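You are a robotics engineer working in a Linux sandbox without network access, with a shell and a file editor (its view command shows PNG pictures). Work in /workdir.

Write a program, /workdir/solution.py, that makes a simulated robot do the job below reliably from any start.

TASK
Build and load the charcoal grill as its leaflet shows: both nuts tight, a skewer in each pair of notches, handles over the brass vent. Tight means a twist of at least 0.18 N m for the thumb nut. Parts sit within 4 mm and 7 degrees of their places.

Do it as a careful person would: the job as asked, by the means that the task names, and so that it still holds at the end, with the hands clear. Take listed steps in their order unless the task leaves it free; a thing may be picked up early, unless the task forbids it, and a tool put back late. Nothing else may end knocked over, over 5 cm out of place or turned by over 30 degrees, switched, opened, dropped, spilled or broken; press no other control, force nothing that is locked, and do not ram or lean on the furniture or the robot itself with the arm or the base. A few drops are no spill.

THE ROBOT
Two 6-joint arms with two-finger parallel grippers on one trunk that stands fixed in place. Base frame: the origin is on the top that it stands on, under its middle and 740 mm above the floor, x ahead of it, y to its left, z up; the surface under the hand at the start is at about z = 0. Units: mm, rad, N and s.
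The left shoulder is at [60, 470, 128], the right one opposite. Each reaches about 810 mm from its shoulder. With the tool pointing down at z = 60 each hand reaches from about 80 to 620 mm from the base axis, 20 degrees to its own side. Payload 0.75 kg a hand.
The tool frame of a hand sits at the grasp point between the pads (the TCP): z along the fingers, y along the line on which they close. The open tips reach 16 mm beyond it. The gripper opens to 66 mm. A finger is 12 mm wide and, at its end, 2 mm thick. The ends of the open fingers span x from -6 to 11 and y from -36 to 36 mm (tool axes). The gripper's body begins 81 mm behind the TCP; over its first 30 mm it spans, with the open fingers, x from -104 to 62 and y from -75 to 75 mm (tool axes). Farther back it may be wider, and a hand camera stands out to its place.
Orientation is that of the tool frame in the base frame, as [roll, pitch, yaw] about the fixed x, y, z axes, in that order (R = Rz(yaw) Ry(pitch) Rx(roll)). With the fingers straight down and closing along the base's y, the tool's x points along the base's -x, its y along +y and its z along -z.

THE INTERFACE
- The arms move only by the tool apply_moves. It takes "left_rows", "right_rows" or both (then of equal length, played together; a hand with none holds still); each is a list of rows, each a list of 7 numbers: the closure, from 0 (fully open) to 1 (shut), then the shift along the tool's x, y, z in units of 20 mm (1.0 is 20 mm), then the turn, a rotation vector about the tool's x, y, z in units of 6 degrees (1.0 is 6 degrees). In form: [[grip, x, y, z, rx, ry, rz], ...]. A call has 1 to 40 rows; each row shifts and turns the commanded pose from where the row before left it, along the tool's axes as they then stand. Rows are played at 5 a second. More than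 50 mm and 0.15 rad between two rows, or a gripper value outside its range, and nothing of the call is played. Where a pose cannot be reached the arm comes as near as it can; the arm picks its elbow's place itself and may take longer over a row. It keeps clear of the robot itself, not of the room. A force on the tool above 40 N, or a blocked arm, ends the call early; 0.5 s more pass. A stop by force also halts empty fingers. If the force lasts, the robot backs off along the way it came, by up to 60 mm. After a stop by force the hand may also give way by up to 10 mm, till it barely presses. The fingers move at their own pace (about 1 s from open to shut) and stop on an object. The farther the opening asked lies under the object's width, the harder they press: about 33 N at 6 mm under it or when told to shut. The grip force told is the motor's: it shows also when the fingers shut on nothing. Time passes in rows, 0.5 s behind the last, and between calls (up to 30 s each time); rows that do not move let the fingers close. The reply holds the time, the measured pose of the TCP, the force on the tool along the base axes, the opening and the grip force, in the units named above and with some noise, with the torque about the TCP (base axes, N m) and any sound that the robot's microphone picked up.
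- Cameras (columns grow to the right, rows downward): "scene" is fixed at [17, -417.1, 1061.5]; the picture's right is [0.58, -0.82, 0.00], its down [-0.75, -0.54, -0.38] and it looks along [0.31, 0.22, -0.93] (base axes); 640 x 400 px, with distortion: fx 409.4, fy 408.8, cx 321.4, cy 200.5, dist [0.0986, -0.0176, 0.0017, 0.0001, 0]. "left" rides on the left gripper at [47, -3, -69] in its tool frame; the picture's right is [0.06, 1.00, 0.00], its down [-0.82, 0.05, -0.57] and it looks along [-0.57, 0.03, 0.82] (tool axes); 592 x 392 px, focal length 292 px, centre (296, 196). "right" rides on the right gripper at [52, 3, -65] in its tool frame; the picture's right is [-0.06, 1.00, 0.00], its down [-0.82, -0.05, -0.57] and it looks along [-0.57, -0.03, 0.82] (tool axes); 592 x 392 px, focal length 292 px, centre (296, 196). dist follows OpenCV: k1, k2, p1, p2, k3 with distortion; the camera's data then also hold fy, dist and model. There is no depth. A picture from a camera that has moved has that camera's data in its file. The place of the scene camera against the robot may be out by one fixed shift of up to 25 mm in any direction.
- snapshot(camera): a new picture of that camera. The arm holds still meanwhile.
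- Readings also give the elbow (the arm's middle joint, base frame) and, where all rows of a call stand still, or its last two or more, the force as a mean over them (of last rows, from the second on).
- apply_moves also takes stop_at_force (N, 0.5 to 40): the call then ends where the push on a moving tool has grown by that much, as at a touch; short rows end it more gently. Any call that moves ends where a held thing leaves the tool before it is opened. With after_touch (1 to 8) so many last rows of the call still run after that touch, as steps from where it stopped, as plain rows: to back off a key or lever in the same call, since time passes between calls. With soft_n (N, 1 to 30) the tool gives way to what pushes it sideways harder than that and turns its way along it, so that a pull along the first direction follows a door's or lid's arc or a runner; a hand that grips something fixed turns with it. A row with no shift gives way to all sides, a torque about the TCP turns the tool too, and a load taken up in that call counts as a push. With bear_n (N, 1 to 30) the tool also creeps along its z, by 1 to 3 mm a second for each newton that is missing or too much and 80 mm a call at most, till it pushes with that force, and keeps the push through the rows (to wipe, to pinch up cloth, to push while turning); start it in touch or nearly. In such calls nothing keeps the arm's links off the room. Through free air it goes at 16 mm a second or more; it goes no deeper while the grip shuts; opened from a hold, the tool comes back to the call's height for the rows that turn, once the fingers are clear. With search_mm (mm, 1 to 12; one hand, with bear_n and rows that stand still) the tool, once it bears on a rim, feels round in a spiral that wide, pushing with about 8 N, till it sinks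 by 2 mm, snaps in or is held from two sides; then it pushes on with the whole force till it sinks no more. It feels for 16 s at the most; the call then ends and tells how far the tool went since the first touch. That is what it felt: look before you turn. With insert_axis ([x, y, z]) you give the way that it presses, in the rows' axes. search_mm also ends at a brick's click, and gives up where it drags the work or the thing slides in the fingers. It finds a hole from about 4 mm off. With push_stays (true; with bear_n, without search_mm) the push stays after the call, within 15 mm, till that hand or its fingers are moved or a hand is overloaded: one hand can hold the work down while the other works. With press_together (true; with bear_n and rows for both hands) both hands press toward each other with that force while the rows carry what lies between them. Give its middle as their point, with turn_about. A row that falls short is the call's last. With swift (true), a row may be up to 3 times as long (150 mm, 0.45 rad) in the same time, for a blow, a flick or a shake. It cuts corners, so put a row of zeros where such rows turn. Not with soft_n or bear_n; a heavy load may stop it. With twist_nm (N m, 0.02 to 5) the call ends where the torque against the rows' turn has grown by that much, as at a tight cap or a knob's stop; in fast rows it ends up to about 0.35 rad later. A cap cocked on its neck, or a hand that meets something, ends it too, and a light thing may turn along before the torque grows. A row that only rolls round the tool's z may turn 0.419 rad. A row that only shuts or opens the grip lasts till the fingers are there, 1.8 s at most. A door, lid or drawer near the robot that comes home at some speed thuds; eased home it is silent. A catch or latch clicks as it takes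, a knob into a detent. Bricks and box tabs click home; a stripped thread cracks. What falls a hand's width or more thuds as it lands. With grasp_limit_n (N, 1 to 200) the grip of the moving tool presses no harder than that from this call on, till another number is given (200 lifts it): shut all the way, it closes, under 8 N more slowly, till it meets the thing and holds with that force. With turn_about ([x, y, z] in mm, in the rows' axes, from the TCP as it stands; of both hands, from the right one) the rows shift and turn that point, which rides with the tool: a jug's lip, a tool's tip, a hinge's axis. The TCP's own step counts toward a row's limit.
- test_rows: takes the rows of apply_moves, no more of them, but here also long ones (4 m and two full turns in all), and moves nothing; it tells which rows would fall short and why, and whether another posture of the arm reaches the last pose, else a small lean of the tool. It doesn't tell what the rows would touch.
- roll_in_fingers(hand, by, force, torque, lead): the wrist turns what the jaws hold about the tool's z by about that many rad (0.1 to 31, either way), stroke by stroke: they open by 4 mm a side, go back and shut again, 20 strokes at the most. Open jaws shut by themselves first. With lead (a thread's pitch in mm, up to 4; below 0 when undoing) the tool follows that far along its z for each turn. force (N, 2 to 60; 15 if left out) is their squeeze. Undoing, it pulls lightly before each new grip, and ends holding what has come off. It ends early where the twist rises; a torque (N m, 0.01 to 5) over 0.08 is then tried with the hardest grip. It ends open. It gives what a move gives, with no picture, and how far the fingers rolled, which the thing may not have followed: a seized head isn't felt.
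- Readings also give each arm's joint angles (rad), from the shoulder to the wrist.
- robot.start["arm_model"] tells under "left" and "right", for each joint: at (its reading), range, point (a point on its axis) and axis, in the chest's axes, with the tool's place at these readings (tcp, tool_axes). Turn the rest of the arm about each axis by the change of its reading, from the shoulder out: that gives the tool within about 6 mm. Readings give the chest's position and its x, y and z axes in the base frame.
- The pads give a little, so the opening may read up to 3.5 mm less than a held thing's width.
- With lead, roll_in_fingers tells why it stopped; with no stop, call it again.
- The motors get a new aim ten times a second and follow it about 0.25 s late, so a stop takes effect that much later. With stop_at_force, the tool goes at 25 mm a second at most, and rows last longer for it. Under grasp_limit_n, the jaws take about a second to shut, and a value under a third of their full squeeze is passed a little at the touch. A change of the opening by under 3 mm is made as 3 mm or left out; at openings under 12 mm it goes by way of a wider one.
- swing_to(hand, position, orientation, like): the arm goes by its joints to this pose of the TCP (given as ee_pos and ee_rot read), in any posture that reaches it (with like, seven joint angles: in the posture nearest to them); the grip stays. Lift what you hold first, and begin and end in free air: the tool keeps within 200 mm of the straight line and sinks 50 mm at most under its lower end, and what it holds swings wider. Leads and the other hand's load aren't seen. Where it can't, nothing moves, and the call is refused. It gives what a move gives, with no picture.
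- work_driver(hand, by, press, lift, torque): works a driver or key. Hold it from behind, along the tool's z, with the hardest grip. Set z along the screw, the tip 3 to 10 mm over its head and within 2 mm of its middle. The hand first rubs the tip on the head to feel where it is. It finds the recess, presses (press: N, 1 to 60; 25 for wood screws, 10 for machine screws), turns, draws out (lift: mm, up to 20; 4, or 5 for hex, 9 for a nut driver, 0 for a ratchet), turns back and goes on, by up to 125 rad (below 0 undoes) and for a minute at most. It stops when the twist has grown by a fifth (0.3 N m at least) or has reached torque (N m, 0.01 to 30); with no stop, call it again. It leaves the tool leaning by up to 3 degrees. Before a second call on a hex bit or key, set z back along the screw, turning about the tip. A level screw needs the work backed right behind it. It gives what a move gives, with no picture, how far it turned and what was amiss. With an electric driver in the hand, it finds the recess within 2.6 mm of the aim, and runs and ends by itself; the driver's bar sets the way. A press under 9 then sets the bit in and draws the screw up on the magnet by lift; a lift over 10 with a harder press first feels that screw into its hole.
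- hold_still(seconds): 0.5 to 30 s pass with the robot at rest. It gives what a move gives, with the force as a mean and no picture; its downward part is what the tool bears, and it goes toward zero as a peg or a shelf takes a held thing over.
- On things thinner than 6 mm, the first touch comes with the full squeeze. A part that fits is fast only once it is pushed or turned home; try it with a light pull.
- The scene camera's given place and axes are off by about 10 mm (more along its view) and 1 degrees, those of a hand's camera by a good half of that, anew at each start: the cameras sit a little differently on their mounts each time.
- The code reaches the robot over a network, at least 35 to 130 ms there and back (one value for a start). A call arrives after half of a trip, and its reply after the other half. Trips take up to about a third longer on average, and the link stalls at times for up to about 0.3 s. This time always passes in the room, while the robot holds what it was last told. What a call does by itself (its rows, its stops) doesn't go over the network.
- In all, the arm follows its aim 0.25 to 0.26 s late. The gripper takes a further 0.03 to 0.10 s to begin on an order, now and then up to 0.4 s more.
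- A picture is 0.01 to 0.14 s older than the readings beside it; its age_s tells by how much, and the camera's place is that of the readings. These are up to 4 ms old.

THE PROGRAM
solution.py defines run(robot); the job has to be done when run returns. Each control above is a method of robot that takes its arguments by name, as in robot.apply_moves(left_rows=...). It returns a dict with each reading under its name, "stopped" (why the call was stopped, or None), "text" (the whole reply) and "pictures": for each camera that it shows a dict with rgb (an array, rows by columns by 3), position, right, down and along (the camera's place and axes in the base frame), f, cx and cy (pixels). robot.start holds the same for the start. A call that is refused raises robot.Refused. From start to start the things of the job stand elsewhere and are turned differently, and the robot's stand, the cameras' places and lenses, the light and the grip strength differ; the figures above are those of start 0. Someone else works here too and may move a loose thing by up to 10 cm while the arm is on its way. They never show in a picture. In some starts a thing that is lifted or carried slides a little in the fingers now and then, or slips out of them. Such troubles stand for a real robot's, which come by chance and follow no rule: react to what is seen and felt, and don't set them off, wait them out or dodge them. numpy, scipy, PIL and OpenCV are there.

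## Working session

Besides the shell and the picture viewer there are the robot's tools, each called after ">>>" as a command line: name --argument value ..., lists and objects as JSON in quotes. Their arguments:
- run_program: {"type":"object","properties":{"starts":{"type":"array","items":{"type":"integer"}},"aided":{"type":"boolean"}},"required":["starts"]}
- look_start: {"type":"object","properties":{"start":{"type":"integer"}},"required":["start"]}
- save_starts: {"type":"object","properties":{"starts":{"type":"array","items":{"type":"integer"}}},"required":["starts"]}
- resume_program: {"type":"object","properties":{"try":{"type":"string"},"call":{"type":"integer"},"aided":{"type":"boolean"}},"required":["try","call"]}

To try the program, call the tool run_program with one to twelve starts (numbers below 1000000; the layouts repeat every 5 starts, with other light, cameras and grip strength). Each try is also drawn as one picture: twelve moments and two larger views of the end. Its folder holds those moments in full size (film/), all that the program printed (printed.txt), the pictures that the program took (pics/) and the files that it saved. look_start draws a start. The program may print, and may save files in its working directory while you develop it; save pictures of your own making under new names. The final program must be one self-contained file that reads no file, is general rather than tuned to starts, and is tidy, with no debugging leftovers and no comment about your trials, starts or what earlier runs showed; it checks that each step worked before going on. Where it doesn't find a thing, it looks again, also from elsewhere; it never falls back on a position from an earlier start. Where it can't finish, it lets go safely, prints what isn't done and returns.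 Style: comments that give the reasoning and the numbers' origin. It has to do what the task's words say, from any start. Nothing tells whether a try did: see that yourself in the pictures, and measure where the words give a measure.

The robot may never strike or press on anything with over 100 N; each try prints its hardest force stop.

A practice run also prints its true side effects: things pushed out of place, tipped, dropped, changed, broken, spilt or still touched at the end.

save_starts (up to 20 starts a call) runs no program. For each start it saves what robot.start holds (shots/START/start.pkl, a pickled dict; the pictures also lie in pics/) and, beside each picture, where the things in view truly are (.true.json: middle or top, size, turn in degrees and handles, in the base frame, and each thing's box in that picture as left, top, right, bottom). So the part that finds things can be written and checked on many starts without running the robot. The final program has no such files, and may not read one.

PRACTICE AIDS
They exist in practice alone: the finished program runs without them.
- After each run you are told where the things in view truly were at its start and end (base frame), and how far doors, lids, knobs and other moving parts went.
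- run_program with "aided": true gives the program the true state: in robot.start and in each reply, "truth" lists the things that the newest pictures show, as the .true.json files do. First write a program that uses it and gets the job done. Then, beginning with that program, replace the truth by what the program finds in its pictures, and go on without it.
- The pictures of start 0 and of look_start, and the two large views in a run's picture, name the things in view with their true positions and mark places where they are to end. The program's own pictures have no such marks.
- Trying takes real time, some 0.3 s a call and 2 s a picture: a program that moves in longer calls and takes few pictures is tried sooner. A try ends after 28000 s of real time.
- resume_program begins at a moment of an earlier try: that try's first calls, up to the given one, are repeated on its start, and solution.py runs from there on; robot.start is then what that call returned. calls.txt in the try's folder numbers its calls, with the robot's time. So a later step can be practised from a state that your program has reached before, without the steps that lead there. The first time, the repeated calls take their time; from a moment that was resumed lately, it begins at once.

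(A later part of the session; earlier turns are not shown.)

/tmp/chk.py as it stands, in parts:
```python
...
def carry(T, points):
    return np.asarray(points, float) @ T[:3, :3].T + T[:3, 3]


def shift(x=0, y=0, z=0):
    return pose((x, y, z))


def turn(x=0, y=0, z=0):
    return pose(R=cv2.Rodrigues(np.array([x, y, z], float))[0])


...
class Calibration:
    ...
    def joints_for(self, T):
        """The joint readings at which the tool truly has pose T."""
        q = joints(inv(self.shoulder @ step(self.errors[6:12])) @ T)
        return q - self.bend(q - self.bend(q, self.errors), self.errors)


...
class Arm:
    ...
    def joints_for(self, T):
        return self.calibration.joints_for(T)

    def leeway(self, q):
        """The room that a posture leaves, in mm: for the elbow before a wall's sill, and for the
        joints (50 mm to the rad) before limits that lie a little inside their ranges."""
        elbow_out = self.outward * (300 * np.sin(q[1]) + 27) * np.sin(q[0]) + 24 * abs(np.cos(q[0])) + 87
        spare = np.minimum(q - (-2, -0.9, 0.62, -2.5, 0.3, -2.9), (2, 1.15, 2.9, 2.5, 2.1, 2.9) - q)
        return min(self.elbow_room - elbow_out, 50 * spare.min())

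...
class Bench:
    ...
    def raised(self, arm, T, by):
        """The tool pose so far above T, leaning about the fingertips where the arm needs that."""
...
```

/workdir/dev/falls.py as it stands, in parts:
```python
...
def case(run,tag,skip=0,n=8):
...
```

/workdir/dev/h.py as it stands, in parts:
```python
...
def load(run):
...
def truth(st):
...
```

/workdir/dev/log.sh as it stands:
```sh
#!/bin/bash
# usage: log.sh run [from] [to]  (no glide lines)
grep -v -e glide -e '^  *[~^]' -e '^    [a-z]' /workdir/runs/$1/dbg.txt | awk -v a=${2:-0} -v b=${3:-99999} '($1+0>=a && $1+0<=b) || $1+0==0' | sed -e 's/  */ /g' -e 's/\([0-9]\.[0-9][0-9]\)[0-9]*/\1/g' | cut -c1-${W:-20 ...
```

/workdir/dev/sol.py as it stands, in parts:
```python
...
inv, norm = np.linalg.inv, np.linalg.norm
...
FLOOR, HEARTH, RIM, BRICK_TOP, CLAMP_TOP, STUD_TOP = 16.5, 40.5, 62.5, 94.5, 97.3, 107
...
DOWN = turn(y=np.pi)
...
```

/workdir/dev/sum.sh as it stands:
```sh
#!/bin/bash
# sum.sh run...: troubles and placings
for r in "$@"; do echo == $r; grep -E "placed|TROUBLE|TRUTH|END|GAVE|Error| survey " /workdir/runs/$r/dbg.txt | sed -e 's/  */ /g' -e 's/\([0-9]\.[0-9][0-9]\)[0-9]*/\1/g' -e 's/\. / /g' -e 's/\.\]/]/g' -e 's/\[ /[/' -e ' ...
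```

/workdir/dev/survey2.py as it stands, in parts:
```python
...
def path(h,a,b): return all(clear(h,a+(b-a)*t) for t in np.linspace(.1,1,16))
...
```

```bash
cd /workdir && grep -n "== STEP 1[2-4]" runs/085_start124/dbg.txt; a=$(grep "== STEP 12" runs/085_start124/dbg.txt | cut -d' ' -f1); b=$(grep "== STEP 14" runs/085_start124/dbg.txt | cut -d' ' -f1); W=330 bash dev/log.sh 085_start124 $a $b | grep -E "nut|stroke|!!|TROUBLE" | head -70; bash dev/sum.sh 085_start124 085_start116
```

```text
487:684 == STEP 12 nut t 1428.3 real 1461 cpu 141
565:850 == STEP 13 nut t 1927.8 real 2175 cpu 150
624:966 == STEP 14 rest t 2196.6 real 2557 cpu 157
684 == STEP 12 nut t 1428.3 real 1461 cpu 141
688 check nut [-0.3 -0.2 0. 0. 0. -0. ] [('nut', 0.73, 23.0), ('nut', 0.96, 75.0), ('skewer', 0.6, 185.0), ('skewer', 0.36, 221.0)]
690 check nut [-0. -0.4 0. 0. 0. 0. ] [('nut', 0.0, 0.0), ('nut', 0.65, 74.0), ('skewer', 0.15, 118.0), ('skewer', 0.33, 6.0)]
693 gripped nut 25.2
695 hold nut [-0. -0.1 1.6 -0.2 0.3 0. ] 0.68 0.88 25.2
698 hold nut [ 0. -0. 0. -0. 0. 0.] 0.81 0.79 25.2
700 hold nut [-0. -0. -0. -0. 0. 0.] 0.69 0.72 25.2
703 hold nut [ 0. -0. -0. -0. 0. 0.] 0.82 0.81 25.2
707 nut [124.5 -0.1 103.6] 6.23 0 (0.86, 74)
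715 stroke 2.69 24.5 [ 1.8 1.6 16.2] False 22.45
719 stroke 2.69 24.5 [ 1.5 1.2 16.2] False 21.56
723 stroke 2.69 24.5 [ 1.7 1.3 16.2] False 20.74
726 nut [124.7 -0. 100.8] 3.43 0 (0.88, 85)
735 !! apply_moves ['stopped in row 19 (right hand): the torque grew by the amount asked; the commanded pose is now the measured one']
735 stroke 1.80 25.3 [ 1.4 1.6 16.5] True 19.96
738 !! roll_in_fingers ['fingers rolled: 2.00', 'strokes: 2']
741 nut [124.8 -0.1 100.3] 2.98 0 (0.60, 84)
750 stroke 2.68 25.3 [ 2. 1.9 19.9] False 22.84
754 stroke 2.68 24.7 [ 1.9 2.7 20.1] False 22.24
758 !! apply_moves ['stopped in row 13 (right hand): the torque grew by the amount asked; the commanded pose is now the measured one']
758 stroke 0.29 24.7 [ 2.2 1.9 20.1] True 21.40
761 !! roll_in_fingers ['fingers rolled: 0.12', 'strokes: 2', 'stopped: the twist at the wrist rose to the torque asked for']
764 nut [124.4 -0.2 97.9] 0.60 1 (0.78, 75)
772 !! roll_in_fingers ['fingers rolled: 1.72', 'strokes: 5', 'stopped: it turns too hard, or the strokes slip, at about 0.11 N m']
775 nut [125. 0.2 97.7] 0.35 0 (0.83, 86)
784 !! apply_moves ['stopped in row 3 (right hand): the torque grew by the amount asked; the commanded pose is now the measured one']
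784 stroke -2.65 25.3 [ 2.1 1.7 22.8] True 23.15
787 !! roll_in_fingers ['fingers rolled: 0.19', 'strokes: 2', 'stopped: the twist at the wrist rose to the torque asked for']
790 nut [124.9 -0.1 98.1] 0.73 1 (0.72, 84)
798 !! roll_in_fingers ['fingers rolled: 2.00', 'strokes: 5']
801 nut [125.1 0.1 98.2] 0.90 0 (0.63, 85)
811 !! apply_moves ['stopped in row 3 (right hand): the torque grew by the amount asked; the commanded pose is now the measured one']
811 stroke -2.64 25.2 [ 4.9 2.3 20.9] True 21.80
814 !! roll_in_fingers ['fingers rolled: 2.00', 'strokes: 2']
817 nut [125.3 0.1 98.3] 0.96 0 (0.73, 84)
827 !! apply_moves ['stopped in row 3 (right hand): the torque grew by the amount asked; the commanded pose is now the measured one']
827 stroke -2.67 25.2 [ 3.3 2.3 21.1] True 22.02
830 !! roll_in_fingers ['fingers rolled: 0.19', 'strokes: 2', 'stopped: the twist at the wrist rose to the torque asked for']
833 nut [125.3 0.1 98.3] 0.97 1 (0.65, 84)
841 !! roll_in_fingers ['fingers rolled: 0.19', 'strokes: 2', 'stopped: the twist at the wrist rose to the torque asked for']
844 nut [125.2 0.2 98. ] 0.63 2 (0.68, 84)
850 == STEP 13 nut t 1927.8 real 2175 cpu 150
854 check nut [-0.5 -0.2 0. -0. 0. -0. ] [('nut', 0.85, 80.0)]
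856 check nut [ 0. 0. 0. -0. -0. -0.] [('nut', 0.0, 85.0)]
865 searching ['nut'] [ 399.7 -264.6 7.9]
865 nut [(0.65, 0.74)]
865 found nut [ 323.6 -312.2 0. ] -18.04
865 TROUBLE a nut was not where it had been
874 check nut [ 0.3 0.4 0. -0. 0. 0. ] [('skewer', 1.0, 49.0), ('skewer', 0.0, 0.0), ('nut', 0.77, 85.0)]
876 check nut [-0.2 0.5 0. 0. 0. 0. ] [('skewer', 1.0, 1.0), ('skewer', 0.0, 0.0), ('nut', 0.65, 85.0)]
878 gripped nut 24.1
880 hold nut [-0. -0. -0. -0. 0. -0.] 0.79 0.8 24.1
883 hold nut [-0. -0. -0. 0. 0. -0.] 0.81 0.76 24.1
885 hold nut [-0. -0. -0. 0. 0. 0.] 0.72 0.75 24.1
889 hold nut [ 0. -0. 0. 0. -0. -0.] 0.67 0.78 24.1
893 nut [-124.8 -0.2 103.5] 6.24 0 (0.82, 85)
902 stroke 2.68 24.5 [-0. 1.5 19. ] False 25.21
906 stroke 2.69 25.2 [-0.1 1. 19. ] False 24.43
910 stroke 2.68 24.5 [ 0.3 1.1 19.3] False 23.81
913 nut [-124.7 -0.2 101. ] 3.66 0 (0.72, 85)
924 stroke 2.69 24.7 [-0.1 2.5 17.6] False 21.31
927 nut [-124.9 -0.1 99.9] 2.56 0 (0.75, 85)
935 stroke 2.68 24.1 [ 0.1 1.2 17.3] False 19.88
939 stroke 2.69 24.7 [-0.1 1.2 17.9] False 19.59
943 !! apply_moves ['stopped in row 20 (right hand): the torque grew by the amount asked; the commanded pose is now the measured one']
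943 stroke 2.21 24.7 [-0.5 0.9 19.3] True 20.19
946 !! roll_in_fingers ['fingers rolled: 0.19', 'strokes: 2', 'stopped: the twist at the wrist rose to the torque asked for']
949 nut [-124.9 -0.1 97.2] -0.08 1 (0.87, 85)
957 !! roll_in_fingers ['fingers rolled: 0.19', 'strokes: 2', 'stopped: the twist at the wrist rose to the torque asked for']
960 nut [-124.7 -0.4 97.2] -0.11 2 (0.94, 85)
== 085_start124
71 survey 33 elbow room 112.0 []
179 TROUBLE a long brick slipped out of the fingers
180 TRUTH differs long brick [195 2 39] yaw 1.0 tilt 0 45
385 TRUTH differs grate [509 -459 9] yaw -58.0 tilt 0 999
392 TROUBLE a grate was not where it had been
470 TROUBLE a log slipped out of the fingers
471 TRUTH differs log [513 -139 13] yaw -5.0 tilt 60 53
865 TROUBLE a nut was not where it had been
1073 placed skewer [0.2 0.2 -0.3 11.8 -0.3 -0.3] 0.67
1101 placed skewer [-2.5 -0.7 -0.1 9.3 0.1 -0.6] 0.78
1130 placed skewer [-2 1.3 -0.1 -10.3 0.4 -0.2] 0.85
1160 placed skewer [-1.7 0.6 -0.8 -8.9 0.4 -0 ] 0.73
1166 == END t 2601.9 real 2999
== 085_start116
71 survey 33 elbow room 114.74 []
284 placed short brick [-1.9 2 -1.3 2.1 1.6 -0.1] 0.87
464 placed log [-0.5 -0.2 -0.5 5.1 0 -0.6] 0.80
473 TRUTH differs clamp [172 288 14] yaw -65.0 tilt 0 216
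479 TROUBLE a clamp was not where it had been
545 TRUTH differs clamp [382 326 14] yaw -87.0 tilt 0 591
551 TROUBLE a clamp was not where it had been
901 placed skewer [-0.8 0 -0.5 11.2 -0.2 -0.6] 0.83
928 placed skewer [-1.4 -0.9 0.4 9.2 0.5 0 ] 0.81
955 placed skewer [-2.6 -0.1 -0.2 -6.7 0 0.5] 0.84
984 placed skewer [-1.4 -0.4 0 -12.6 0.3 0 ] 0.85
990 == END t 1993.3 real 2253
```

```bash
cd /workdir && grep -n roll_in runs/084_start124/calls.txt | head -30; grep -c roll_in runs/084_*/calls.txt runs/080_*/calls.txt | tr '\n' ' '
```

```text
778:778 1658.1 s roll_in_fingers
789:789 1681.9 s roll_in_fingers
806:806 1718.8 s roll_in_fingers
823:823 1762.4 s roll_in_fingers
835:835 1788.8 s roll_in_fingers
851:851 1823.1 s roll_in_fingers
866:866 1862.8 s roll_in_fingers
881:881 1894.0 s roll_in_fingers
897:897 1943.7 s roll_in_fingers
915:915 1988.3 s roll_in_fingers
926:926 2012.3 s roll_in_fingers
941:941 2058.5 s roll_in_fingers
957:957 2091.9 s roll_in_fingers
972:972 2136.2 s roll_in_fingers
988:988 2174.7 s roll_in_fingers
999:999 2206.4 s roll_in_fingers
1014:1014 2248.0 s roll_in_fingers
1025:1025 2276.4 s roll_in_fingers
1045:1045 2331.1 s roll_in_fingers
1060:1060 2372.4 s roll_in_fingers
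1071:1071 2399.9 s roll_in_fingers
1156:1156 2607.3 s roll_in_fingers
1168:1168 2637.4 s roll_in_fingers
runs/084_start110/calls.txt:4 runs/084_start111/calls.txt:4 runs/084_start112/calls.txt:4 runs/084_start113/calls.txt:4 runs/084_start114/calls.txt:5 runs/084_start115/calls.txt:4 runs/084_start116/calls.txt:4 runs/084_start117/calls.txt:4 runs/084_start118/calls.txt:4 runs/084_start119/calls.txt:4 runs/084_start123/calls.txt:4 runs/084_start124/calls.txt:23 runs/080_start100/calls.txt:4 runs/080_start101/calls.txt:4 runs/080_start102/calls.txt:4 runs/080_start103/calls.txt:0 runs/080_start104/calls.txt:4 runs/080_start105/calls.txt:4 runs/080_start106/calls.txt:4 runs/080_start107/calls.txt:4 runs/080_start108/calls.txt:4 runs/080_start109/calls.txt:4 
```

```bash
cd /workdir && cat > /tmp/t.py <<'E'
import pickle,sys
f=open(f'/workdir/runs/{sys.argv[1]}/truth.pkl','rb')
a,b=int(sys.argv[2]),int(sys.argv[3])
first=True
while True:
    try: n,T=pickle.load(f)
    except EOFError: break
    if a<=n<=b:
        for t in T or []:
            if t['name']=='thumb nut' and t['centre'][2]>90:
                if first: print(t);first=False
                print(n,t['centre'],t['yaw'],t.get('tilt'),[ (u['name'][:5],u['centre'],u['yaw']) for u in T if u['name'] in('grill case',)])
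E
python /tmp/t.py 085_start124 700 966; cat dev/nz.sh; grep -E "^(76[0-9]|77[0-5]|79[0-9]|80[0-9]|81[0-4]) " runs/085_start124/dbg.txt | cut -c1-170
```

```text
W=150 bash /workdir/dev/log.sh $1 | grep -v -e TRUTH -e ' check' -e ' hold' -e apply_moves| awk '/ z[012] /{printf "%s %s ", $3,$4; next} {print}'
761 !! roll_in_fingers ['fingers rolled: 0.122', 'strokes: 2', 'stopped: the twist at the wrist rose to the torque asked for']
763    glide [ 0.1  0.4 -1.2] [-0.1  0.2 -0.3] [-0.1 -4.4  0.1 -0.9  1.   5.4] [-1.  1. -1.  1.  1.  1.]
764  nut [124.4  -0.2  97.9] 0.6079645533519482 1 (0.7849999999999999, 75)
769    glide [-0.6 -0.2 -0.2] [-0.2  0.1 -0.2] [ 1.5 -0.2 -0.8 -3.3 -1.4  5.9] [ 0.  1.  1. -1. -1.  1.]
772 !! roll_in_fingers ['fingers rolled: 1.728', 'strokes: 5', 'stopped: it turns too hard, or the strokes slip, at about 0.11 N m']
774    glide [ 0.1 -0.1  0.4] [-0.2 -0.  -0.2] [ 1.8  2.6 -1.2 -1.8  2.   5.7] [-0. -1. -1. -0.  1. -1.]
775  nut [125.    0.2  97.7] 0.35877479718983807 0 (0.8333333333333334, 86)
790  nut [124.9  -0.1  98.1] 0.7368390308677704 1 (0.7218614718614719, 84)
795    glide [ 0.1 -0.1  0.5] [0.1 0.  0.1] [-0.7  0.2  1.6  1.4 -2.6 -2.4] [ 0.  1.  1. -0. -1.  1.]
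798 !! roll_in_fingers ['fingers rolled: 2.007', 'strokes: 5']
800    glide [-1.1  0.3 -0.2] [-0.1  0.2  0.1] [-0.7  0.9 -1.9 -3.9 -0.3 -1.5] [-0. -1. -1. -0.  1. -1.]
801  nut [125.1   0.1  98.2] 0.9022661134155641 0 (0.6326203208556149, 85)
806    glide [-1.6  0.6 -0.3] [-0.2  0.1 -0.2] [-2.6  0.8 -2.2 -4.1 -0.3  1.6] [ 1.  1.  1.  1. -1.  1.]
807    glide [ 0.1  0.3 -0.3] [-0.   0.1  0.1] [-0.2 -2.7  1.5 -0.5 -0.7 -1.7] [ 0.  1.  1.  0. -1. -0.]
811 !! apply_moves ['stopped in row 3 (right hand): the torque grew by the amount asked; the commanded pose is now the measured one']
811   stroke -2.6487194326394627 25.2 [ 4.9  2.3 20.9] True 21.808096337029596
814 !! roll_in_fingers ['fingers rolled: 2.007', 'strokes: 2']
```

```bash
cd /workdir && sed -n 1,260p src/70_bench.py
```

```text
# ---------------------------------------------------------------- both arms at the table

KIT = ["case", "grate"] + ["long brick", "skewer"] * 4 + ["log"] * 3 + ["short brick", "clamp", "nut", "rest"] * 2
TABLE = np.array([20, 820, -700, 480])  # the area within the arms' reach: x from, to, y from, to
CARRY_HEIGHT = 90  # hands and loads travel above the tallest loose part, a standing brick
EDGE_HELD = {"skewer": 0.1, "log": 0.04, "clamp": 0.04}  # held by edges, these may roll so far (rad)
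PADS = (2, 0, 11)  # where the fingers hold a part, in the tool frame
FORK = 44  # the opening with which two fingertips push a thing straight
ELBOW_ROOM = 112  # from shoulder to wall, what the right arm needs to reach all of the kit

Grip = collections.namedtuple("Grip", "awkwardness T opening")
FAIR = 3  # the greatest awkwardness of a grip that is fit to build with


@functools.lru_cache(maxsize=None)
def grips(kind):
    """Tool poses in the part's frame with their openings, the least awkward first."""
    part, found = PARTS[kind], []
    for yaw, pitch, lean, slide, opening in itertools.product(
            part.turns, (0, 7, -7, 15, -15, 25, -25, 35, -35, 48, -48), range(-part.lean, part.lean + 1, 3),
            {part.slide * k / 2 for k in range(-2, 3)}, part.openings):
        if opening * np.sin(abs(lean) * DEG) > 9:  # the higher finger would pass over a low part
            continue
        T = (flat(*part.tips, yaw * DEG) @ shift(x=slide) @ DOWN
             @ turn(x=lean * DEG) @ turn(y=pitch * DEG) @ shift(-2, 0, -16))
        lowest = carry(T, np.vstack(finger_solids(opening)))[:, 2].min()
        # Only a skewer shows in the fingers how far a leaning grip has rolled it.
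        makeshift = abs(slide) > 40 or (lean != 0 and kind != "skewer")
        found.append(Grip(abs(pitch) / 15 + abs(lean) / 9 + abs(slide) / 25 + FAIR * makeshift,
                          shift(z=max(0, 2 - lowest)) @ T, opening))
    return sorted(found, key=lambda grip: (grip.awkwardness, -grip.opening))


def squared(kind, grip, hold):
    """A part's pose in the tool frame once the fingers have centred it and squared it to their pads."""
    pads = shift(*carry(grip.T, PADS))
    across = hold[:3, :3] @ unit(grip.T[:3, 1] * (1, 1, 0.5 * (kind in EDGE_HELD)))
    squaring = turn(*np.cross(across, (0, 1, 0)))
    return pose((hold @ pads)[:3, 3] * (1, 0, 1), (squaring @ hold)[:3, :3]) @ inv(pads)


def fingertips(lean, yaw, pitch=0):
    """The tool's pose with the ends of its fingers at the origin and its body leaning toward -y, in degrees."""
    return turn(x=lean * DEG) @ turn(z=yaw * DEG) @ DOWN @ turn(y=pitch * DEG) @ shift(-3.5, 0, -16)


def sides(body):
    """Frames on the table under a part's middle, with their y toward a long side, an end, and so on."""
    return [flat(*carry(body.T, body.shape.centre)[:2], 0, yaw_of(body.T) + k * np.pi / 2) for k in range(4)]


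class Bench:
    """Knows what lies where, and moves the arms between those things."""

    def __init__(self, robot):
        self.right, self.left = Arm(robot, "right"), Arm(robot, "left")
        self.random = np.random.default_rng(0)
        self.loose, self.built = [], []
        self.lost_at = {}  # for each kind, where one last went missing
        self.own_body = [Body("mast", np.eye(4)), *[Body("arm stand", shift(60, y)) for y in (-470, 470)]]
        # Till the room has been measured, it is taken to be cramped.
        self.room = [Body("clutter", shift(z=130)), Body("wall", flat(590, 0)),
                     Body("wall", flat(0, -555, 0, -np.pi / 2))]
        self.right.elbow_room = ELBOW_ROOM - 4

    @property
    def things(self):
        return self.built + self.loose

    @property
    def scene(self):
        return self.things + [b for b in self.room if b.kind == "leaflet"]

    @property
    def obstacles(self):
        return self.things + self.room + self.own_body

    @property
    def missing(self):
        return list((collections.Counter(KIT) - collections.Counter(b.kind for b in self.things)).elements())

    def other(self, arm):
        return self.left if arm is self.right else self.right

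    # ---- finding a way

    def clearance(self, T, opening, load=None, hold=None, load_counts=True):
        """How far a hand at T, and the load that it holds, stay from everything else."""
        others = [b for b in self.obstacles if b is not load]
        movers = [(hand_shape(round(opening)), T)] + ([(load.shape, T @ hold)] if load and load_counts else [])
        return min(gap(shape, at, body) for shape, at in movers for body in others)

    def lowest(self, arm, T):
        points = carry(T, hand_shape(round(arm.opening)).corners)
        if arm.held:
            points = np.vstack([points, carry(T @ arm.hold, arm.held.shape.corners)])
        return points[:, 2].min()

    def raised(self, arm, T, by):
        """The tool pose so far above T, leaning about the fingertips where the arm needs that."""
        radial = unit((T - arm.calibration.shoulder)[:2, 3])
        tips = shift(*carry(T, (0, 0, 16)))
        options = []
        for lean in np.array([0, -3, 3, -6, 6, -10, 10, -15, 15]) * DEG:
            options.append(shift(z=by) @ tips @ turn(-lean * radial[1], lean * radial[0]) @ inv(tips) @ T)
            if arm.reaches(options[-1]):
                return options[-1]
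        return max(options, key=lambda P: arm.leeway(arm.joints_for(P)))

    def detours(self, arm, goal, tries):
        """Yields postures to go by: the goal itself, then ever higher above both ends, then any nearby."""
        yield goal
        for by, q in itertools.product((25, 60, 110), (arm.q, goal)):
            yield arm.joints_for(self.raised(arm, arm.calibration.tool(q), by))
        for _ in range(tries):
            bend = self.random.normal((0, 0, -0.1, 0, 0, 0), (0.15, 0.25, 0.2, 0.15, 0.2, 0.5))
            bend[2] -= 1.3 * bend[1]  # the elbow opens as the shoulder goes forward, which keeps the height
            yield arm.q + (goal - arm.q) * np.clip(self.random.uniform(-0.3, 1.3), 0, 1) + bend

    def route(self, arm, goal, tries=800):
        """Postures that lead to the goal posture clear of everything, or None."""
        def room_at(q):
            T = arm.calibration.tool(q)
            return self.clearance(T, arm.opening, arm.held, arm.hold), self.lowest(arm, T), arm.leeway(q)

        def passable(a, b):
            way = np.linspace(b, a, int(np.abs((b - a) * (20, 20, 20, 10, 10, 5)).max()) + 2, endpoint=False)
            return all((room_at(q) >= needed).all() for q in way)

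        needed = np.min([(15, CARRY_HEIGHT, 0), room_at(arm.q), room_at(goal)], axis=0) - 3
        # Paths grow from both ends till one posture is reached from both.
        trees = [[arm.q]], [[goal]]
        for via in self.detours(arm, goal, tries):
            joined = []
            for tree in trees:
                nearest = sorted(tree, key=lambda path: norm((path[-1] - via)[:5]))[:4]
                for path in sorted(nearest, key=len):
                    if passable(path[-1], via):
                        tree.append(path + [via])
                        joined.append(path)
                        break
            if len(joined) == 2:
                return joined[0][1:] + [via] * (via is not goal) + joined[1][::-1]
        return None

    @staticmethod
    def rest_posture(arm):
        return arm.joints_for(shift(380, 380 * arm.outward, 220) @ DOWN)

    def go(self, arm, goal):
        postures = self.route(arm, goal)
        if postures is None:
            raise Trouble(f"the {arm.side} arm finds no free way")
        arm.swing(postures)

    def travel(self, arm, T):
        self.park(self.other(arm))
        self.go(arm, arm.joints_for(T))
        arm.reset_aim()

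    def park(self, arm):
        if np.abs(arm.q - self.rest_posture(arm)).max() > 0.2:
            self.go(arm, self.rest_posture(arm))

    # ---- looking

    def look_at(self, arm, point, side=None):
        """A picture of the point from some free viewpoint, toward `side` of it if given; or no picture."""
        self.park(self.other(arm))
        if arm.closure and not arm.held:
            arm.set_fingers(66)
        for _ in range(3000):
            yaw, pitch, roll, distance = self.random.uniform((-np.pi, -0.6, -0.3, 220), (np.pi, 0.5, 0.3, 340))
            eye = arm.calibration.mount[:3, 3] + distance * np.array([-0.3, 0, 0.95])
            T = flat(*point, yaw) @ turn(y=pitch) @ DOWN @ turn(x=roll) @ shift(*-eye)
            q = arm.joints_for(T)
            if (arm.leeway(q) > 0 and T[1, 3] < 340 and self.lowest(arm, T) > 140
                    and (side is None or unit(carry(T, arm.calibration.mount[:3, 3]) - point) @ side > 0.3)
                    and self.clearance(T, arm.opening, arm.held, arm.hold) > 12):
                postures = self.route(arm, q, 4)
                if postures:
                    arm.swing(postures)
                    view = arm.look()
                    if arm.held:
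                        view.mask |= view.silhouette(arm.held.shape.solids, arm.held.T, 6)
                    return [view]
        return []

    def nearest_arm(self, point):
        return self.left if point[1] > 40 else self.right

    def sweep(self, every=1):
        """Pictures of the whole table, each arm covering its side."""
        targets = ([(self.right, x, y) for y in (-480, -400, -280, -160, -60, 30) for x in (230, 340, 470)]
                   + [(self.left, x, y) for y in (320, 250, 170, 70, -60) for x in (200, 350, 480)])
        return [view for arm, x, y in targets[self.random.integers(every)::every]
                for view in self.look_at(arm, (x, y, 20))]

    def survey(self):
        """Looks the table over from many postures, which also calibrates arms and cameras."""
        views, calibrations = self.sweep(), [self.right.calibration, self.left.calibration]
        calibrate_by_features(views, calibrations)
        cramped = self.room
        for tried in range(4):
            if tried > 1:
                views += self.sweep(2)
            else:
                self.loose = []  # the first round's finds only serve to finish the calibration
            for view in views:
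                view.refresh()
            self.room = cramped[:1] + Survey(views, [], TABLE).room() + cramped[-1:]
            self.adopt(views, discover(views, self.loose + self.room[1:-1] + self.own_body, self.missing, TABLE))
            for _ in range(2):
                fit(views, self.scene, {b: ROUGHLY if b.kind == "skewer" else RESTING for b in self.loose},
                    calibrations=calibrations)
            if tried and not self.missing:
                break
        self.room = Survey(views, [], TABLE).room()
        # The sill is judged only from the table's edge: keep 12 mm more from it, as far as the job allows.
        room = -carry(inv(self.room[-1].T) @ self.right.calibration.shoulder, self.right.calibration.errors[6:9])[0]
        self.right.elbow_room = np.clip(ELBOW_ROOM, room - 12, room)
        dbg('survey', len(views), 'elbow room', self.right.elbow_room, self.missing, [(b.kind, b.T[:3, 3].round(), round(yaw_of(b.T) / DEG), round(float(support(views, self.scene, b)[0]), 2) if b in self.loose else 0) for b in self.loose + self.room])
        return views

    def adopt(self, views, found):
        """Adds parts that have been found to the loose ones."""
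        self.loose += found
        for body in (b for b in found if not b.toppled):
            body.T = flat(*body.T[:2, 3], body.T[2, 3] * (body.kind == "skewer"), yaw_of(body.T))
            if body.kind == "clamp":  # only its hole and pins show which way round it lies
                others = [b for b in self.scene if b is not body]
                body.T = max(body.T, body.T @ turn(z=np.pi), key=lambda T: support(views, others, Body("clamp", T)))
            body.confirmed = norm(carry(body.T, body.shape.centre) - self.lost_at.get(body.kind, np.inf)) < 6
            dbg('found', body.kind, body.T[:3, 3], yaw_of(body.T) / DEG) if len(found) < 5 else 0

    def gone(self, views, body):
        """Whether the views show plainly that a part no longer lies where it is believed to."""
        views = [v for v in views if norm((v.T - body.T)[:2, 3]) < 220]
        others = [b for b in self.scene if b is not body]
        share, count = support(views, others, body)
        return count > 60 and share < 0.3 and refit(views, others, Body(body.kind, body.T), TUMBLED / 3) < 0.45

    def search(self, kind):
        """Looks for a part, round the point where it was last and then all over, and for whatever else has moved."""
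        views, near = [], self.lost_at.get(kind)
        for radius in (None, None) if near is None else (60, 150, None):
            if radius:
                for angle in self.random.uniform(0, 2) + np.arange(4) * np.pi / 2:
                    point = np.clip(near + radius * turn(z=angle)[:3, 0], (140, -500, 20), (520, 330, 20))
                    views += self.look_at(self.nearest_arm(near), point)
                area = np.repeat(near[:2], 2) + (radius + 100 + SHAPES[kind].radius) * np.array([-1, 1, -1, 1])
            else:
                views, area = views + self.sweep(2), TABLE
            for body in [b for b in self.loose if self.gone(views, b)]:
                self.forget(body)
            dbg('searching', self.missing, near)
            self.adopt(views, discover(views, self.obstacles, self.missing, area))
            for lost in [k for k in self.missing if k in self.lost_at and len(views) > 4]:
```

```bash
cd /workdir && ls -la runs/085_start124/truth.pkl && cat > /tmp/t.py <<'E'
import pickle,sys
f=open(f'/workdir/runs/{sys.argv[1]}/truth.pkl','rb')
a,b=int(sys.argv[2]),int(sys.argv[3])
while True:
    try: n,T=pickle.load(f)
    except EOFError: break
    if a<=n<=b:
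        print(n,len(T or []),[(t['name'][:5],t['centre'],t['yaw']) for t in T or [] if 'nut' in t['name'] or 'case' in t['name'] or 'clamp' in t['name']])
E
python /tmp/t.py 085_start124 700 966; ls runs/085_start124/v | grep nut | head -30
```

```text
-rw-r--r-- 1 agent agent 609056 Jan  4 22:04 runs/085_start124/truth.pkl
700 16 [('grill', [271.0, -159.0, 53.0], -98.0), ('brick', [255.0, -268.0, 96.0], -98.0), ('brick', [287.0, -51.0, 96.0], 82.0)]
703 16 [('grill', [271.0, -159.0, 53.0], -98.0), ('brick', [255.0, -268.0, 96.0], -98.0), ('brick', [287.0, -51.0, 96.0], 82.0)]
707 16 [('grill', [271.0, -159.0, 53.0], -98.0), ('brick', [255.0, -268.0, 96.0], -98.0), ('brick', [287.0, -51.0, 96.0], 82.0)]
726 16 [('grill', [271.0, -159.0, 53.0], -98.0), ('brick', [255.0, -268.0, 96.0], -98.0), ('brick', [287.0, -51.0, 96.0], 82.0)]
741 16 [('grill', [271.0, -159.0, 53.0], -98.0), ('brick', [256.0, -267.0, 96.0], -98.0), ('brick', [287.0, -51.0, 96.0], 82.0)]
764 16 [('grill', [271.0, -159.0, 53.0], -98.0), ('brick', [256.0, -267.0, 96.0], -98.0), ('brick', [287.0, -51.0, 96.0], 82.0)]
775 16 [('grill', [271.0, -159.0, 53.0], -98.0), ('brick', [256.0, -267.0, 96.0], -98.0), ('brick', [287.0, -51.0, 96.0], 82.0)]
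790 16 [('grill', [271.0, -159.0, 53.0], -98.0), ('brick', [256.0, -267.0, 96.0], -98.0), ('brick', [287.0, -51.0, 96.0], 82.0)]
801 16 [('grill', [271.0, -160.0, 53.0], -98.0), ('brick', [256.0, -267.0, 96.0], -98.0), ('brick', [287.0, -51.0, 96.0], 82.0)]
817 16 [('grill', [271.0, -160.0, 53.0], -98.0), ('brick', [256.0, -267.0, 96.0], -98.0), ('brick', [287.0, -51.0, 96.0], 82.0)]
833 16 [('grill', [271.0, -160.0, 53.0], -98.0), ('brick', [256.0, -267.0, 96.0], -98.0), ('brick', [287.0, -51.0, 96.0], 82.0)]
844 16 [('grill', [271.0, -160.0, 53.0], -98.0), ('brick', [256.0, -267.0, 96.0], -98.0), ('brick', [287.0, -51.0, 96.0], 82.0)]
848 16 [('grill', [271.0, -160.0, 53.0], -98.0), ('brick', [256.0, -267.0, 96.0], -98.0), ('brick', [287.0, -51.0, 96.0], 82.0)]
850 16 [('grill', [271.0, -160.0, 53.0], -98.0), ('brick', [256.0, -267.0, 96.0], -98.0), ('brick', [287.0, -51.0, 96.0], 82.0)]
854 16 [('grill', [271.0, -160.0, 53.0], -98.0), ('brick', [256.0, -267.0, 96.0], -98.0), ('brick', [287.0, -51.0, 96.0], 82.0)]
856 16 [('grill', [271.0, -160.0, 53.0], -98.0), ('brick', [256.0, -267.0, 96.0], -98.0), ('brick', [287.0, -51.0, 96.0], 82.0)]
859 16 [('grill', [271.0, -160.0, 53.0], -98.0), ('brick', [256.0, -267.0, 96.0], -98.0), ('brick', [287.0, -51.0, 96.0], 82.0)]
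861 16 [('grill', [271.0, -160.0, 53.0], -98.0), ('brick', [256.0, -267.0, 96.0], -98.0), ('brick', [287.0, -51.0, 96.0], 82.0)]
863 16 [('grill', [271.0, -160.0, 53.0], -98.0), ('brick', [256.0, -267.0, 96.0], -98.0), ('brick', [287.0, -51.0, 96.0], 82.0)]
865 16 [('grill', [271.0, -160.0, 53.0], -98.0), ('brick', [256.0, -267.0, 96.0], -98.0), ('brick', [287.0, -51.0, 96.0], 82.0)]
866 16 [('grill', [271.0, -160.0, 53.0], -98.0), ('brick', [256.0, -267.0, 96.0], -98.0), ('brick', [287.0, -51.0, 96.0], 82.0)]
874 16 [('grill', [271.0, -160.0, 53.0], -98.0), ('brick', [256.0, -267.0, 96.0], -98.0), ('brick', [287.0, -51.0, 96.0], 82.0)]
876 16 [('grill', [271.0, -160.0, 53.0], -98.0), ('brick', [256.0, -267.0, 96.0], -98.0), ('brick', [287.0, -51.0, 96.0], 82.0)]
880 16 [('grill', [271.0, -160.0, 53.0], -98.0), ('brick', [256.0, -267.0, 96.0], -98.0), ('brick', [287.0, -51.0, 96.0], 82.0)]
883 16 [('grill', [271.0, -160.0, 53.0], -98.0), ('brick', [256.0, -267.0, 96.0], -98.0), ('brick', [287.0, -51.0, 96.0], 82.0)]
885 16 [('grill', [271.0, -160.0, 53.0], -98.0), ('brick', [256.0, -267.0, 96.0], -98.0), ('brick', [287.0, -51.0, 96.0], 82.0)]
889 16 [('grill', [271.0, -160.0, 53.0], -98.0), ('brick', [256.0, -267.0, 96.0], -98.0), ('brick', [287.0, -51.0, 96.0], 82.0)]
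893 16 [('grill', [271.0, -160.0, 53.0], -98.0), ('brick', [256.0, -267.0, 96.0], -98.0), ('brick', [287.0, -51.0, 96.0], 82.0)]
913 16 [('grill', [271.0, -160.0, 53.0], -98.0), ('brick', [256.0, -267.0, 96.0], -98.0), ('brick', [287.0, -51.0, 96.0], 82.0)]
927 16 [('grill', [271.0, -160.0, 53.0], -98.0), ('brick', [256.0, -267.0, 96.0], -98.0), ('brick', [287.0, -51.0, 96.0], 82.0)]
949 16 [('grill', [271.0, -160.0, 53.0], -98.0), ('brick', [256.0, -267.0, 96.0], -98.0), ('brick', [287.0, -51.0, 96.0], 82.0)]
960 16 [('grill', [271.0, -160.0, 53.0], -98.0), ('brick', [256.0, -267.0, 96.0], -98.0), ('brick', [287.0, -51.0, 95.0], 82.0)]
964 16 [('grill', [271.0, -160.0, 53.0], -98.0), ('brick', [256.0, -267.0, 96.0], -98.0), ('brick', [287.0, -51.0, 95.0], 82.0)]
966 16 [('grill', [271.0, -160.0, 53.0], -98.0), ('brick', [256.0, -267.0, 96.0], -98.0), ('brick', [287.0, -51.0, 95.0], 82.0)]
0707_nut.jpg
0707_nut.pkl
0726_nut.jpg
0726_nut.pkl
0741_nut.jpg
0741_nut.pkl
0764_nut.jpg
0764_nut.pkl
0775_nut.jpg
0775_nut.pkl
0790_nut.jpg
0790_nut.pkl
0801_nut.jpg
0801_nut.pkl
0817_nut.jpg
0817_nut.pkl
0833_nut.jpg
0833_nut.pkl
0844_nut.jpg
0844_nut.pkl
0893_nut.jpg
0893_nut.pkl
0913_nut.jpg
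0913_nut.pkl
0927_nut.jpg
0927_nut.pkl
0949_nut.jpg
0949_nut.pkl
0960_nut.jpg
0960_nut.pkl
```

```bash
cd /workdir && cat dev/h.py dev/ed.py dev/build.py; ls dev; python - <<'E'
import sys; sys.path.insert(0,'dev')
from h import *
import glob
for r in sorted(glob.glob('runs/*/state14.pkl'))[-24:]:
    try:
        job,k,n=pickle.load(open(r,'rb'))
    except Exception as e: print(r,e);continue
    arm=job.right;out=[]
    for a in (1,-1):
        p=carry(job.case.T,(125*a,0,CLAMP_TOP))
        upright = shift(*p + (0, 0, 2)) @ DOWN @ shift(z=-16)
        U=upright @ turn(z=-arm.joints_for(upright)[5])
        T = job.raised(arm, U, 0)
        out.append((p[:2].round(),round(np.degrees(np.arcsin(norm(T[:2,2])))),round(arm.leeway(arm.joints_for(U)))))
    print(r,round(arm.elbow_room),out)
E
```

```text
import os;os.environ['OMP_NUM_THREADS']=os.environ['OPENBLAS_NUM_THREADS']='1'
import sys,pickle,json,time; sys.path.insert(0,'/workdir/dev')
import build;build.build()
import sol
from sol import *
cv2.setNumThreads(1)
np.set_printoptions(precision=2,suppress=True,linewidth=200)
def reading(o,h): return pose(o[h+'_ee_pos'],Rotation.from_euler('xyz',o[h+'_ee_rot']).as_matrix())
def load(run):
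    log=pickle.load(open(f'/workdir/runs/{run}/log.pkl','rb'));s=log[0][2];out=[]
    C={h:Calibration(shift(60,470 if h=='left' else -470,128),inv(reading(s,h))@View.stated_pose(s['pictures'][h])) for h in('right','left')}
    for i,(n,kw,o) in enumerate(log):
        if 'left_ee_pos' in o: last=o
        if n=='snapshot' and kw['camera']!='scene':
            h=kw['camera'];p=o['pictures'][h];p['rgb']=cv2.imread(f'/workdir/runs/{run}/'+p['rgb'])[...,::-1].copy()
            v=View(p,C[h],last[h+'_opening']);v.h=h;v.i=i;v.opening=last[h+'_opening'];out.append(v)
    return out,C,log
NAMES={'grill case':'case','long firebrick':'long brick','short firebrick':'short brick','fire grate':'grate','charcoal log':'log','brick clamp':'clamp','skewer rest':'rest','tuna skewer':'skewer'}
def tobody(t):
    k=NAMES[t['name']];T=flat(*t['centre'][:2],t['foot_top_z'][0],(t['yaw']+(90 if k in('log','clamp','skewer') else 0))*DEG)
    return Body(k,T@shift(15) if k=='skewer' else T)
def truth(st):
    D={}
    for s in range(st%5,20,5):
        for c in('scene','left','right'):
            for t in json.load(open(f'/workdir/shots/{s}/pics/000_{c}.true.json'))['things']:
                if t['name'] in NAMES: D[(t['name'],*t['centre'])]=t
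    B=[]
    for b in map(tobody,D.values()):
        if all(norm(b.T[:3,3]-o.T[:3,3])>10 for o in B):B.append(b)
    return B
def gam(rgb,g=1.3): return np.clip((rgb/255.)**(1/g)*255,0,255).astype(np.uint8)
def draw(v,scene,scale=1.5,g=1.3,only=None):
    im=gam(v.rgb,g);im[(v.mask>0)&(cv2.erode(v.mask,np.ones((3,3)))==0)]=(0,255,255)
    im=cv2.resize(im,None,fx=scale,fy=scale,interpolation=cv2.INTER_CUBIC)
    for b in only or scene:
        i=v.visible(b,scene)
        for u in (v.project(carry(b.T,b.shape.points[i]))+.5)*scale-.5: cv2.circle(im,(int(u[0]*16),int(u[1]*16)),10,(255,0,255),-1,cv2.LINE_AA,4)
    return im
def save(im,f='/workdir/v/a.png'): cv2.imwrite(f,np.ascontiguousarray(im[...,::-1]))
def tile(ims,c=2):
    h=max(i.shape[0] for i in ims);w=max(i.shape[1] for i in ims)
    W=np.zeros((h*((len(ims)+c-1)//c),w*c,3),np.uint8)
    for k,i in enumerate(ims): W[k//c*h:k//c*h+i.shape[0],k%c*w:k%c*w+i.shape[1]]=i
    return W
def st6(d): return np.r_[d[:3],np.degrees(d[3:])]
def survey(st):
    vs,C,log=load(f'009_start{st}');V=[];D=pickle.load(open(f'/workdir/dev/cal{st}.pkl','rb'))
    for h,n in(('right',28),('left',26)):
        C[h].errors=D['err'][h];V+=[v for v in vs if v.h==h][:n]
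    for v in V: v.T=v.calibration.camera(v.q);v.mask=v.silhouette(finger_solids(66),v.calibration.tool(v.q),4)
    return V,C,[Body(*b) for b in D['B']]
def ortho(V,P):
    A=[]
    for v in V:
        uv=v.project(P).astype(np.float32);im=cv2.remap(v.rgb,uv,None,cv2.INTER_LINEAR).astype(np.float16);im[~v.clear(uv)]=np.nan;A.append(im)
    return A
def ticks(im,a0,b1,s,t=50):
    im=np.ascontiguousarray(im)
    for x in np.arange(np.ceil(a0/t)*t,a0+im.shape[1]/s,t):
        cv2.putText(im,str(int(x)),(int((x-a0)*s)-8,12),0,.35,(255,255,0))
        for y in np.arange(np.floor(b1/t)*t,b1-im.shape[0]/s,-t): cv2.circle(im,(int((x-a0)*s),int((b1-y)*s)),1,(255,0,255),-1);cv2.putText(im,str(int(y)),(0,int((b1-y)*s)+4),0,.35,(255,255,0))
    return im
def runviews(run,state=0,n=None):
    import glob
    job=pickle.load(open(f'/workdir/runs/{run}/state{state}.pkl','rb'))[0];V=[]
    for f in sorted(glob.glob(f'/workdir/runs/{run}/pics/*.png')):
        i,h=os.path.basename(f)[:-4].split('_')[:2]
        if h=='scene' or int(i)==0 or (n and not n(int(i))): continue
        p=json.load(open(f[:-3]+'json'));p['rgb']=cv2.imread(f)[...,::-1].copy()
        v=View(p,getattr(job,h).calibration);v.h=h;v.i=int(i);v.mask=v.silhouette(finger_solids(66),v.calibration.tool(v.q),4);V.append(v)
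    return job,V
def dbgview(run,tag,opening=66,side='right'):
    """The view and bodies saved by dbgv."""
    import glob
    D=pickle.load(open(sorted(glob.glob(f'/workdir/runs/{run}/v/*{tag}*.pkl'))[0],'rb'))
    job=pickle.load(open(sorted(glob.glob(f'/workdir/runs/{run}/state*.pkl'))[0],'rb'))[0];best=[]
    for f in glob.glob(f'/workdir/runs/{run}/pics/*.png'):
        h=os.path.basename(f)[:-4].split('_')[1]
        if h=='scene': continue
        p=json.load(open(f[:-3]+'json'));c=getattr(job,h).calibration
        best.append((norm(c.read_joints(View.stated_pose(p)@inv(c.mount))-D['q']),f,p,c))
    _,f,p,c=min(best,key=lambda b:b[0]);p['rgb']=cv2.imread(f)[...,::-1].copy()
    v=View(p,c);v.mask=v.silhouette(finger_solids(opening),c.tool(v.q),4)
    return v,[Body(*b) for b in D['B']]
import glob
def state(run,k): return pickle.load(open(glob.glob(f'/workdir/runs/{run}/state{k}.pkl')[0],'rb'))[0]
def picviews(run,job,a=0,b=9999,opening=66):
    out=[]
    for f in sorted(glob.glob(f'/workdir/runs/{run}/pics/*_*t.json')):
        n,h=os.path.basename(f)[:-5].split('_');n=int(n)
        if n==0 or not a<=n<=b or not os.path.exists(f[:-4]+'png'): continue
        p=json.load(open(f));p['rgb']=cv2.imread(f[:-4]+'png')[...,::-1].copy();arm=getattr(job,h)
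        v=View(p,arm.calibration);v.mask=v.silhouette(finger_solids(opening),arm.calibration.tool(v.q),4);v.n=n;v.h=h;out.append(v)
    return out
def TR(run):
    f=open(f'/workdir/runs/{run}/truth.pkl','rb');L={}
    while 1:
        try:n,t=pickle.load(f);L[n]=t or []
        except EOFError:return L
def sub(f,a,b,n=1):
    f='/workdir/'+f;s=open(f).read(); assert s.count(a)>=1,(f,a); open(f,'w').write(s.replace(a,b,n))
def cut(f,a,b,new):
    """replace from the start of a up to (not including) b; b None = end"""
    f='/workdir/'+f;s=open(f).read();i=s.index(a);j=len(s) if b is None else s.index(b,i);open(f,'w').write(s[:i]+new+s[j:])
import glob,os,re
def build(out='/workdir/dev/sol.py'):
    s=''.join(open(f).read() for f in sorted(glob.glob('/workdir/src/[0-9]*.py')))
    if out.endswith('sol.py'): s+='\n\ndef dbg(*a): print(*a)\ndef dbgv(*a): pass\n'
    else: s=re.sub(r'^ *dbgv?\(.*\n','',s,flags=re.M)
    if not os.path.exists(out) or open(out).read()!=s: open(out,'w').write(s)
if __name__=='__main__':
    import sys; build(*sys.argv[1:])
__pycache__
a3.py
a4.py
a5.py
a6.py
armfit.py
ba.py
ba1.pkl
ba2.pkl
ba2.py
ba3.py
ba4.py
base.py
build.py
c2.py
c3.py
c4.py
c5.py
c6.py
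cal20.pkl
cal21.pkl
cal22.pkl
cal23.pkl
cal24.pkl
cal5.pkl
cl.py
close.py
closeup_run.py
data.py
devrun.py
e.py
e1.py
e2.py
e3.py
e4.py
e5.py
e6.py
ed.py
endpics.py
exp1.py
exp2.py
exp3.py
exp4.py
f1.py
f2.py
f3.py
f4.py
f5.py
f6.py
f7.py
f8.py
fake.py
falls.py
ff.py
fin.py
final_078.py
final_084.py
fing.pkl
fk.sh
found_051_start45.pkl
found_051_start47.pkl
found_051_start52.pkl
geo.py
gl.sh
gn.py
greens.pkl
h.py
holdset.py
hs.py
hs2.py
kin.py
lagfit.py
lagv.py
lg.py
lg2.py
log.sh
mc.py
mc.sh
mkworlds.py
mont.py
nutfind.py
nz.sh
o1.txt
o2.txt
patch.py
patch_skewer.py
peck.sh
pk.py
resume.txt
resurvey.py
rs2.py
rs3.py
rs4.py
rs5.py
sect.py
sfm.py
show.py
sko.py
sks.py
skt.py
sl.py
sol.py
st.sh
stub.py
sum.sh
survey2.py
sv.pkl
t.py
t1.py
t2.py
t3.py
t4.py
t5.py
t6.py
t7.py
t8.py
t9.py
t_sift.py
tomo.py
top.py
tr.py
ts.py
w1.py
w2.py
worlds.pkl
runs/050_start44/state14.pkl 112 [(array([ 252., -282.]), 10, -18), (array([289., -35.]), 0, 30)]
runs/051_start39/state14.pkl 112 [(array([ 254., -283.]), 10, -17), (array([289., -35.]), 0, 30)]
runs/051_start45/state14.pkl 112 [(array([ 249., -266.]), 6, -12), (array([253., -16.]), 0, 30)]
runs/051_start46/state14.pkl 114 [(array([ 308., -270.]), 0, 15), (array([260., -25.]), 0, 31)]
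runs/051_start48/state14.pkl 114 [(array([ 299., -261.]), 0, 13), (array([224., -22.]), 0, 36)]
runs/051_start49/state14.pkl 112 [(array([ 252., -283.]), 10, -17), (array([290., -36.]), 0, 30)]
runs/051_start50/state14.pkl 119 [(array([ 249., -266.]), 3, -5), (array([252., -16.]), 0, 30)]
runs/051_start51/state14.pkl 116 [(array([ 309., -270.]), 0, 17), (array([260., -25.]), 0, 32)]
runs/051_start53/state14.pkl 120 [(array([ 299., -262.]), 0, 18), (array([224., -23.]), 0, 36)]
runs/051_start54/state14.pkl 112 [(array([ 252., -282.]), 10, -17), (array([290., -35.]), 0, 30)]
runs/051_start59/state14.pkl 112 [(array([ 252., -282.]), 10, -18), (array([290., -35.]), 0, 30)]
runs/065_start45/state14.pkl 112 [(array([ 249., -266.]), 6, -12), (array([253., -16.]), 0, 30)]
runs/071_start55/state14.pkl 118 [(array([ 247., -266.]), 3, -7), (array([253., -17.]), 0, 30)]
runs/071_start56/state14.pkl 116 [(array([ 310., -270.]), 0, 18), (array([260., -25.]), 0, 31)]
runs/071_start57/state14.pkl 124 [(array([ 252., -263.]), 3, 0), (array([284., -15.]), 0, 27)]
runs/071_start58/state14.pkl 118 [(array([ 299., -261.]), 0, 16), (array([222., -23.]), 0, 36)]
runs/071_start60/state14.pkl 125 [(array([ 248., -267.]), 3, 0), (array([253., -17.]), 0, 30)]
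runs/071_start61/state14.pkl 113 [(array([ 309., -269.]), 0, 15), (array([260., -24.]), 0, 31)]
runs/071_start62/state14.pkl 125 [(array([ 251., -264.]), 0, 1), (array([284., -16.]), 0, 27)]
runs/071_start63/state14.pkl 120 [(array([ 299., -261.]), 0, 18), (array([224., -22.]), 0, 36)]
runs/071_start64/state14.pkl 112 [(array([ 241., -272.]), 6, -16), (array([291., -27.]), 0, 28)]
runs/071_start69/state14.pkl 112 [(array([ 252., -282.]), 10, -17), (array([289., -34.]), 0, 30)]
runs/085_start116/state14.pkl 115 [(array([ 309., -271.]), 0, 16), (array([261., -25.]), 0, 31)]
runs/085_start124/state14.pkl 112 [(array([ 253., -283.]), 10, -16), (array([290., -36.]), 0, 30)]
```

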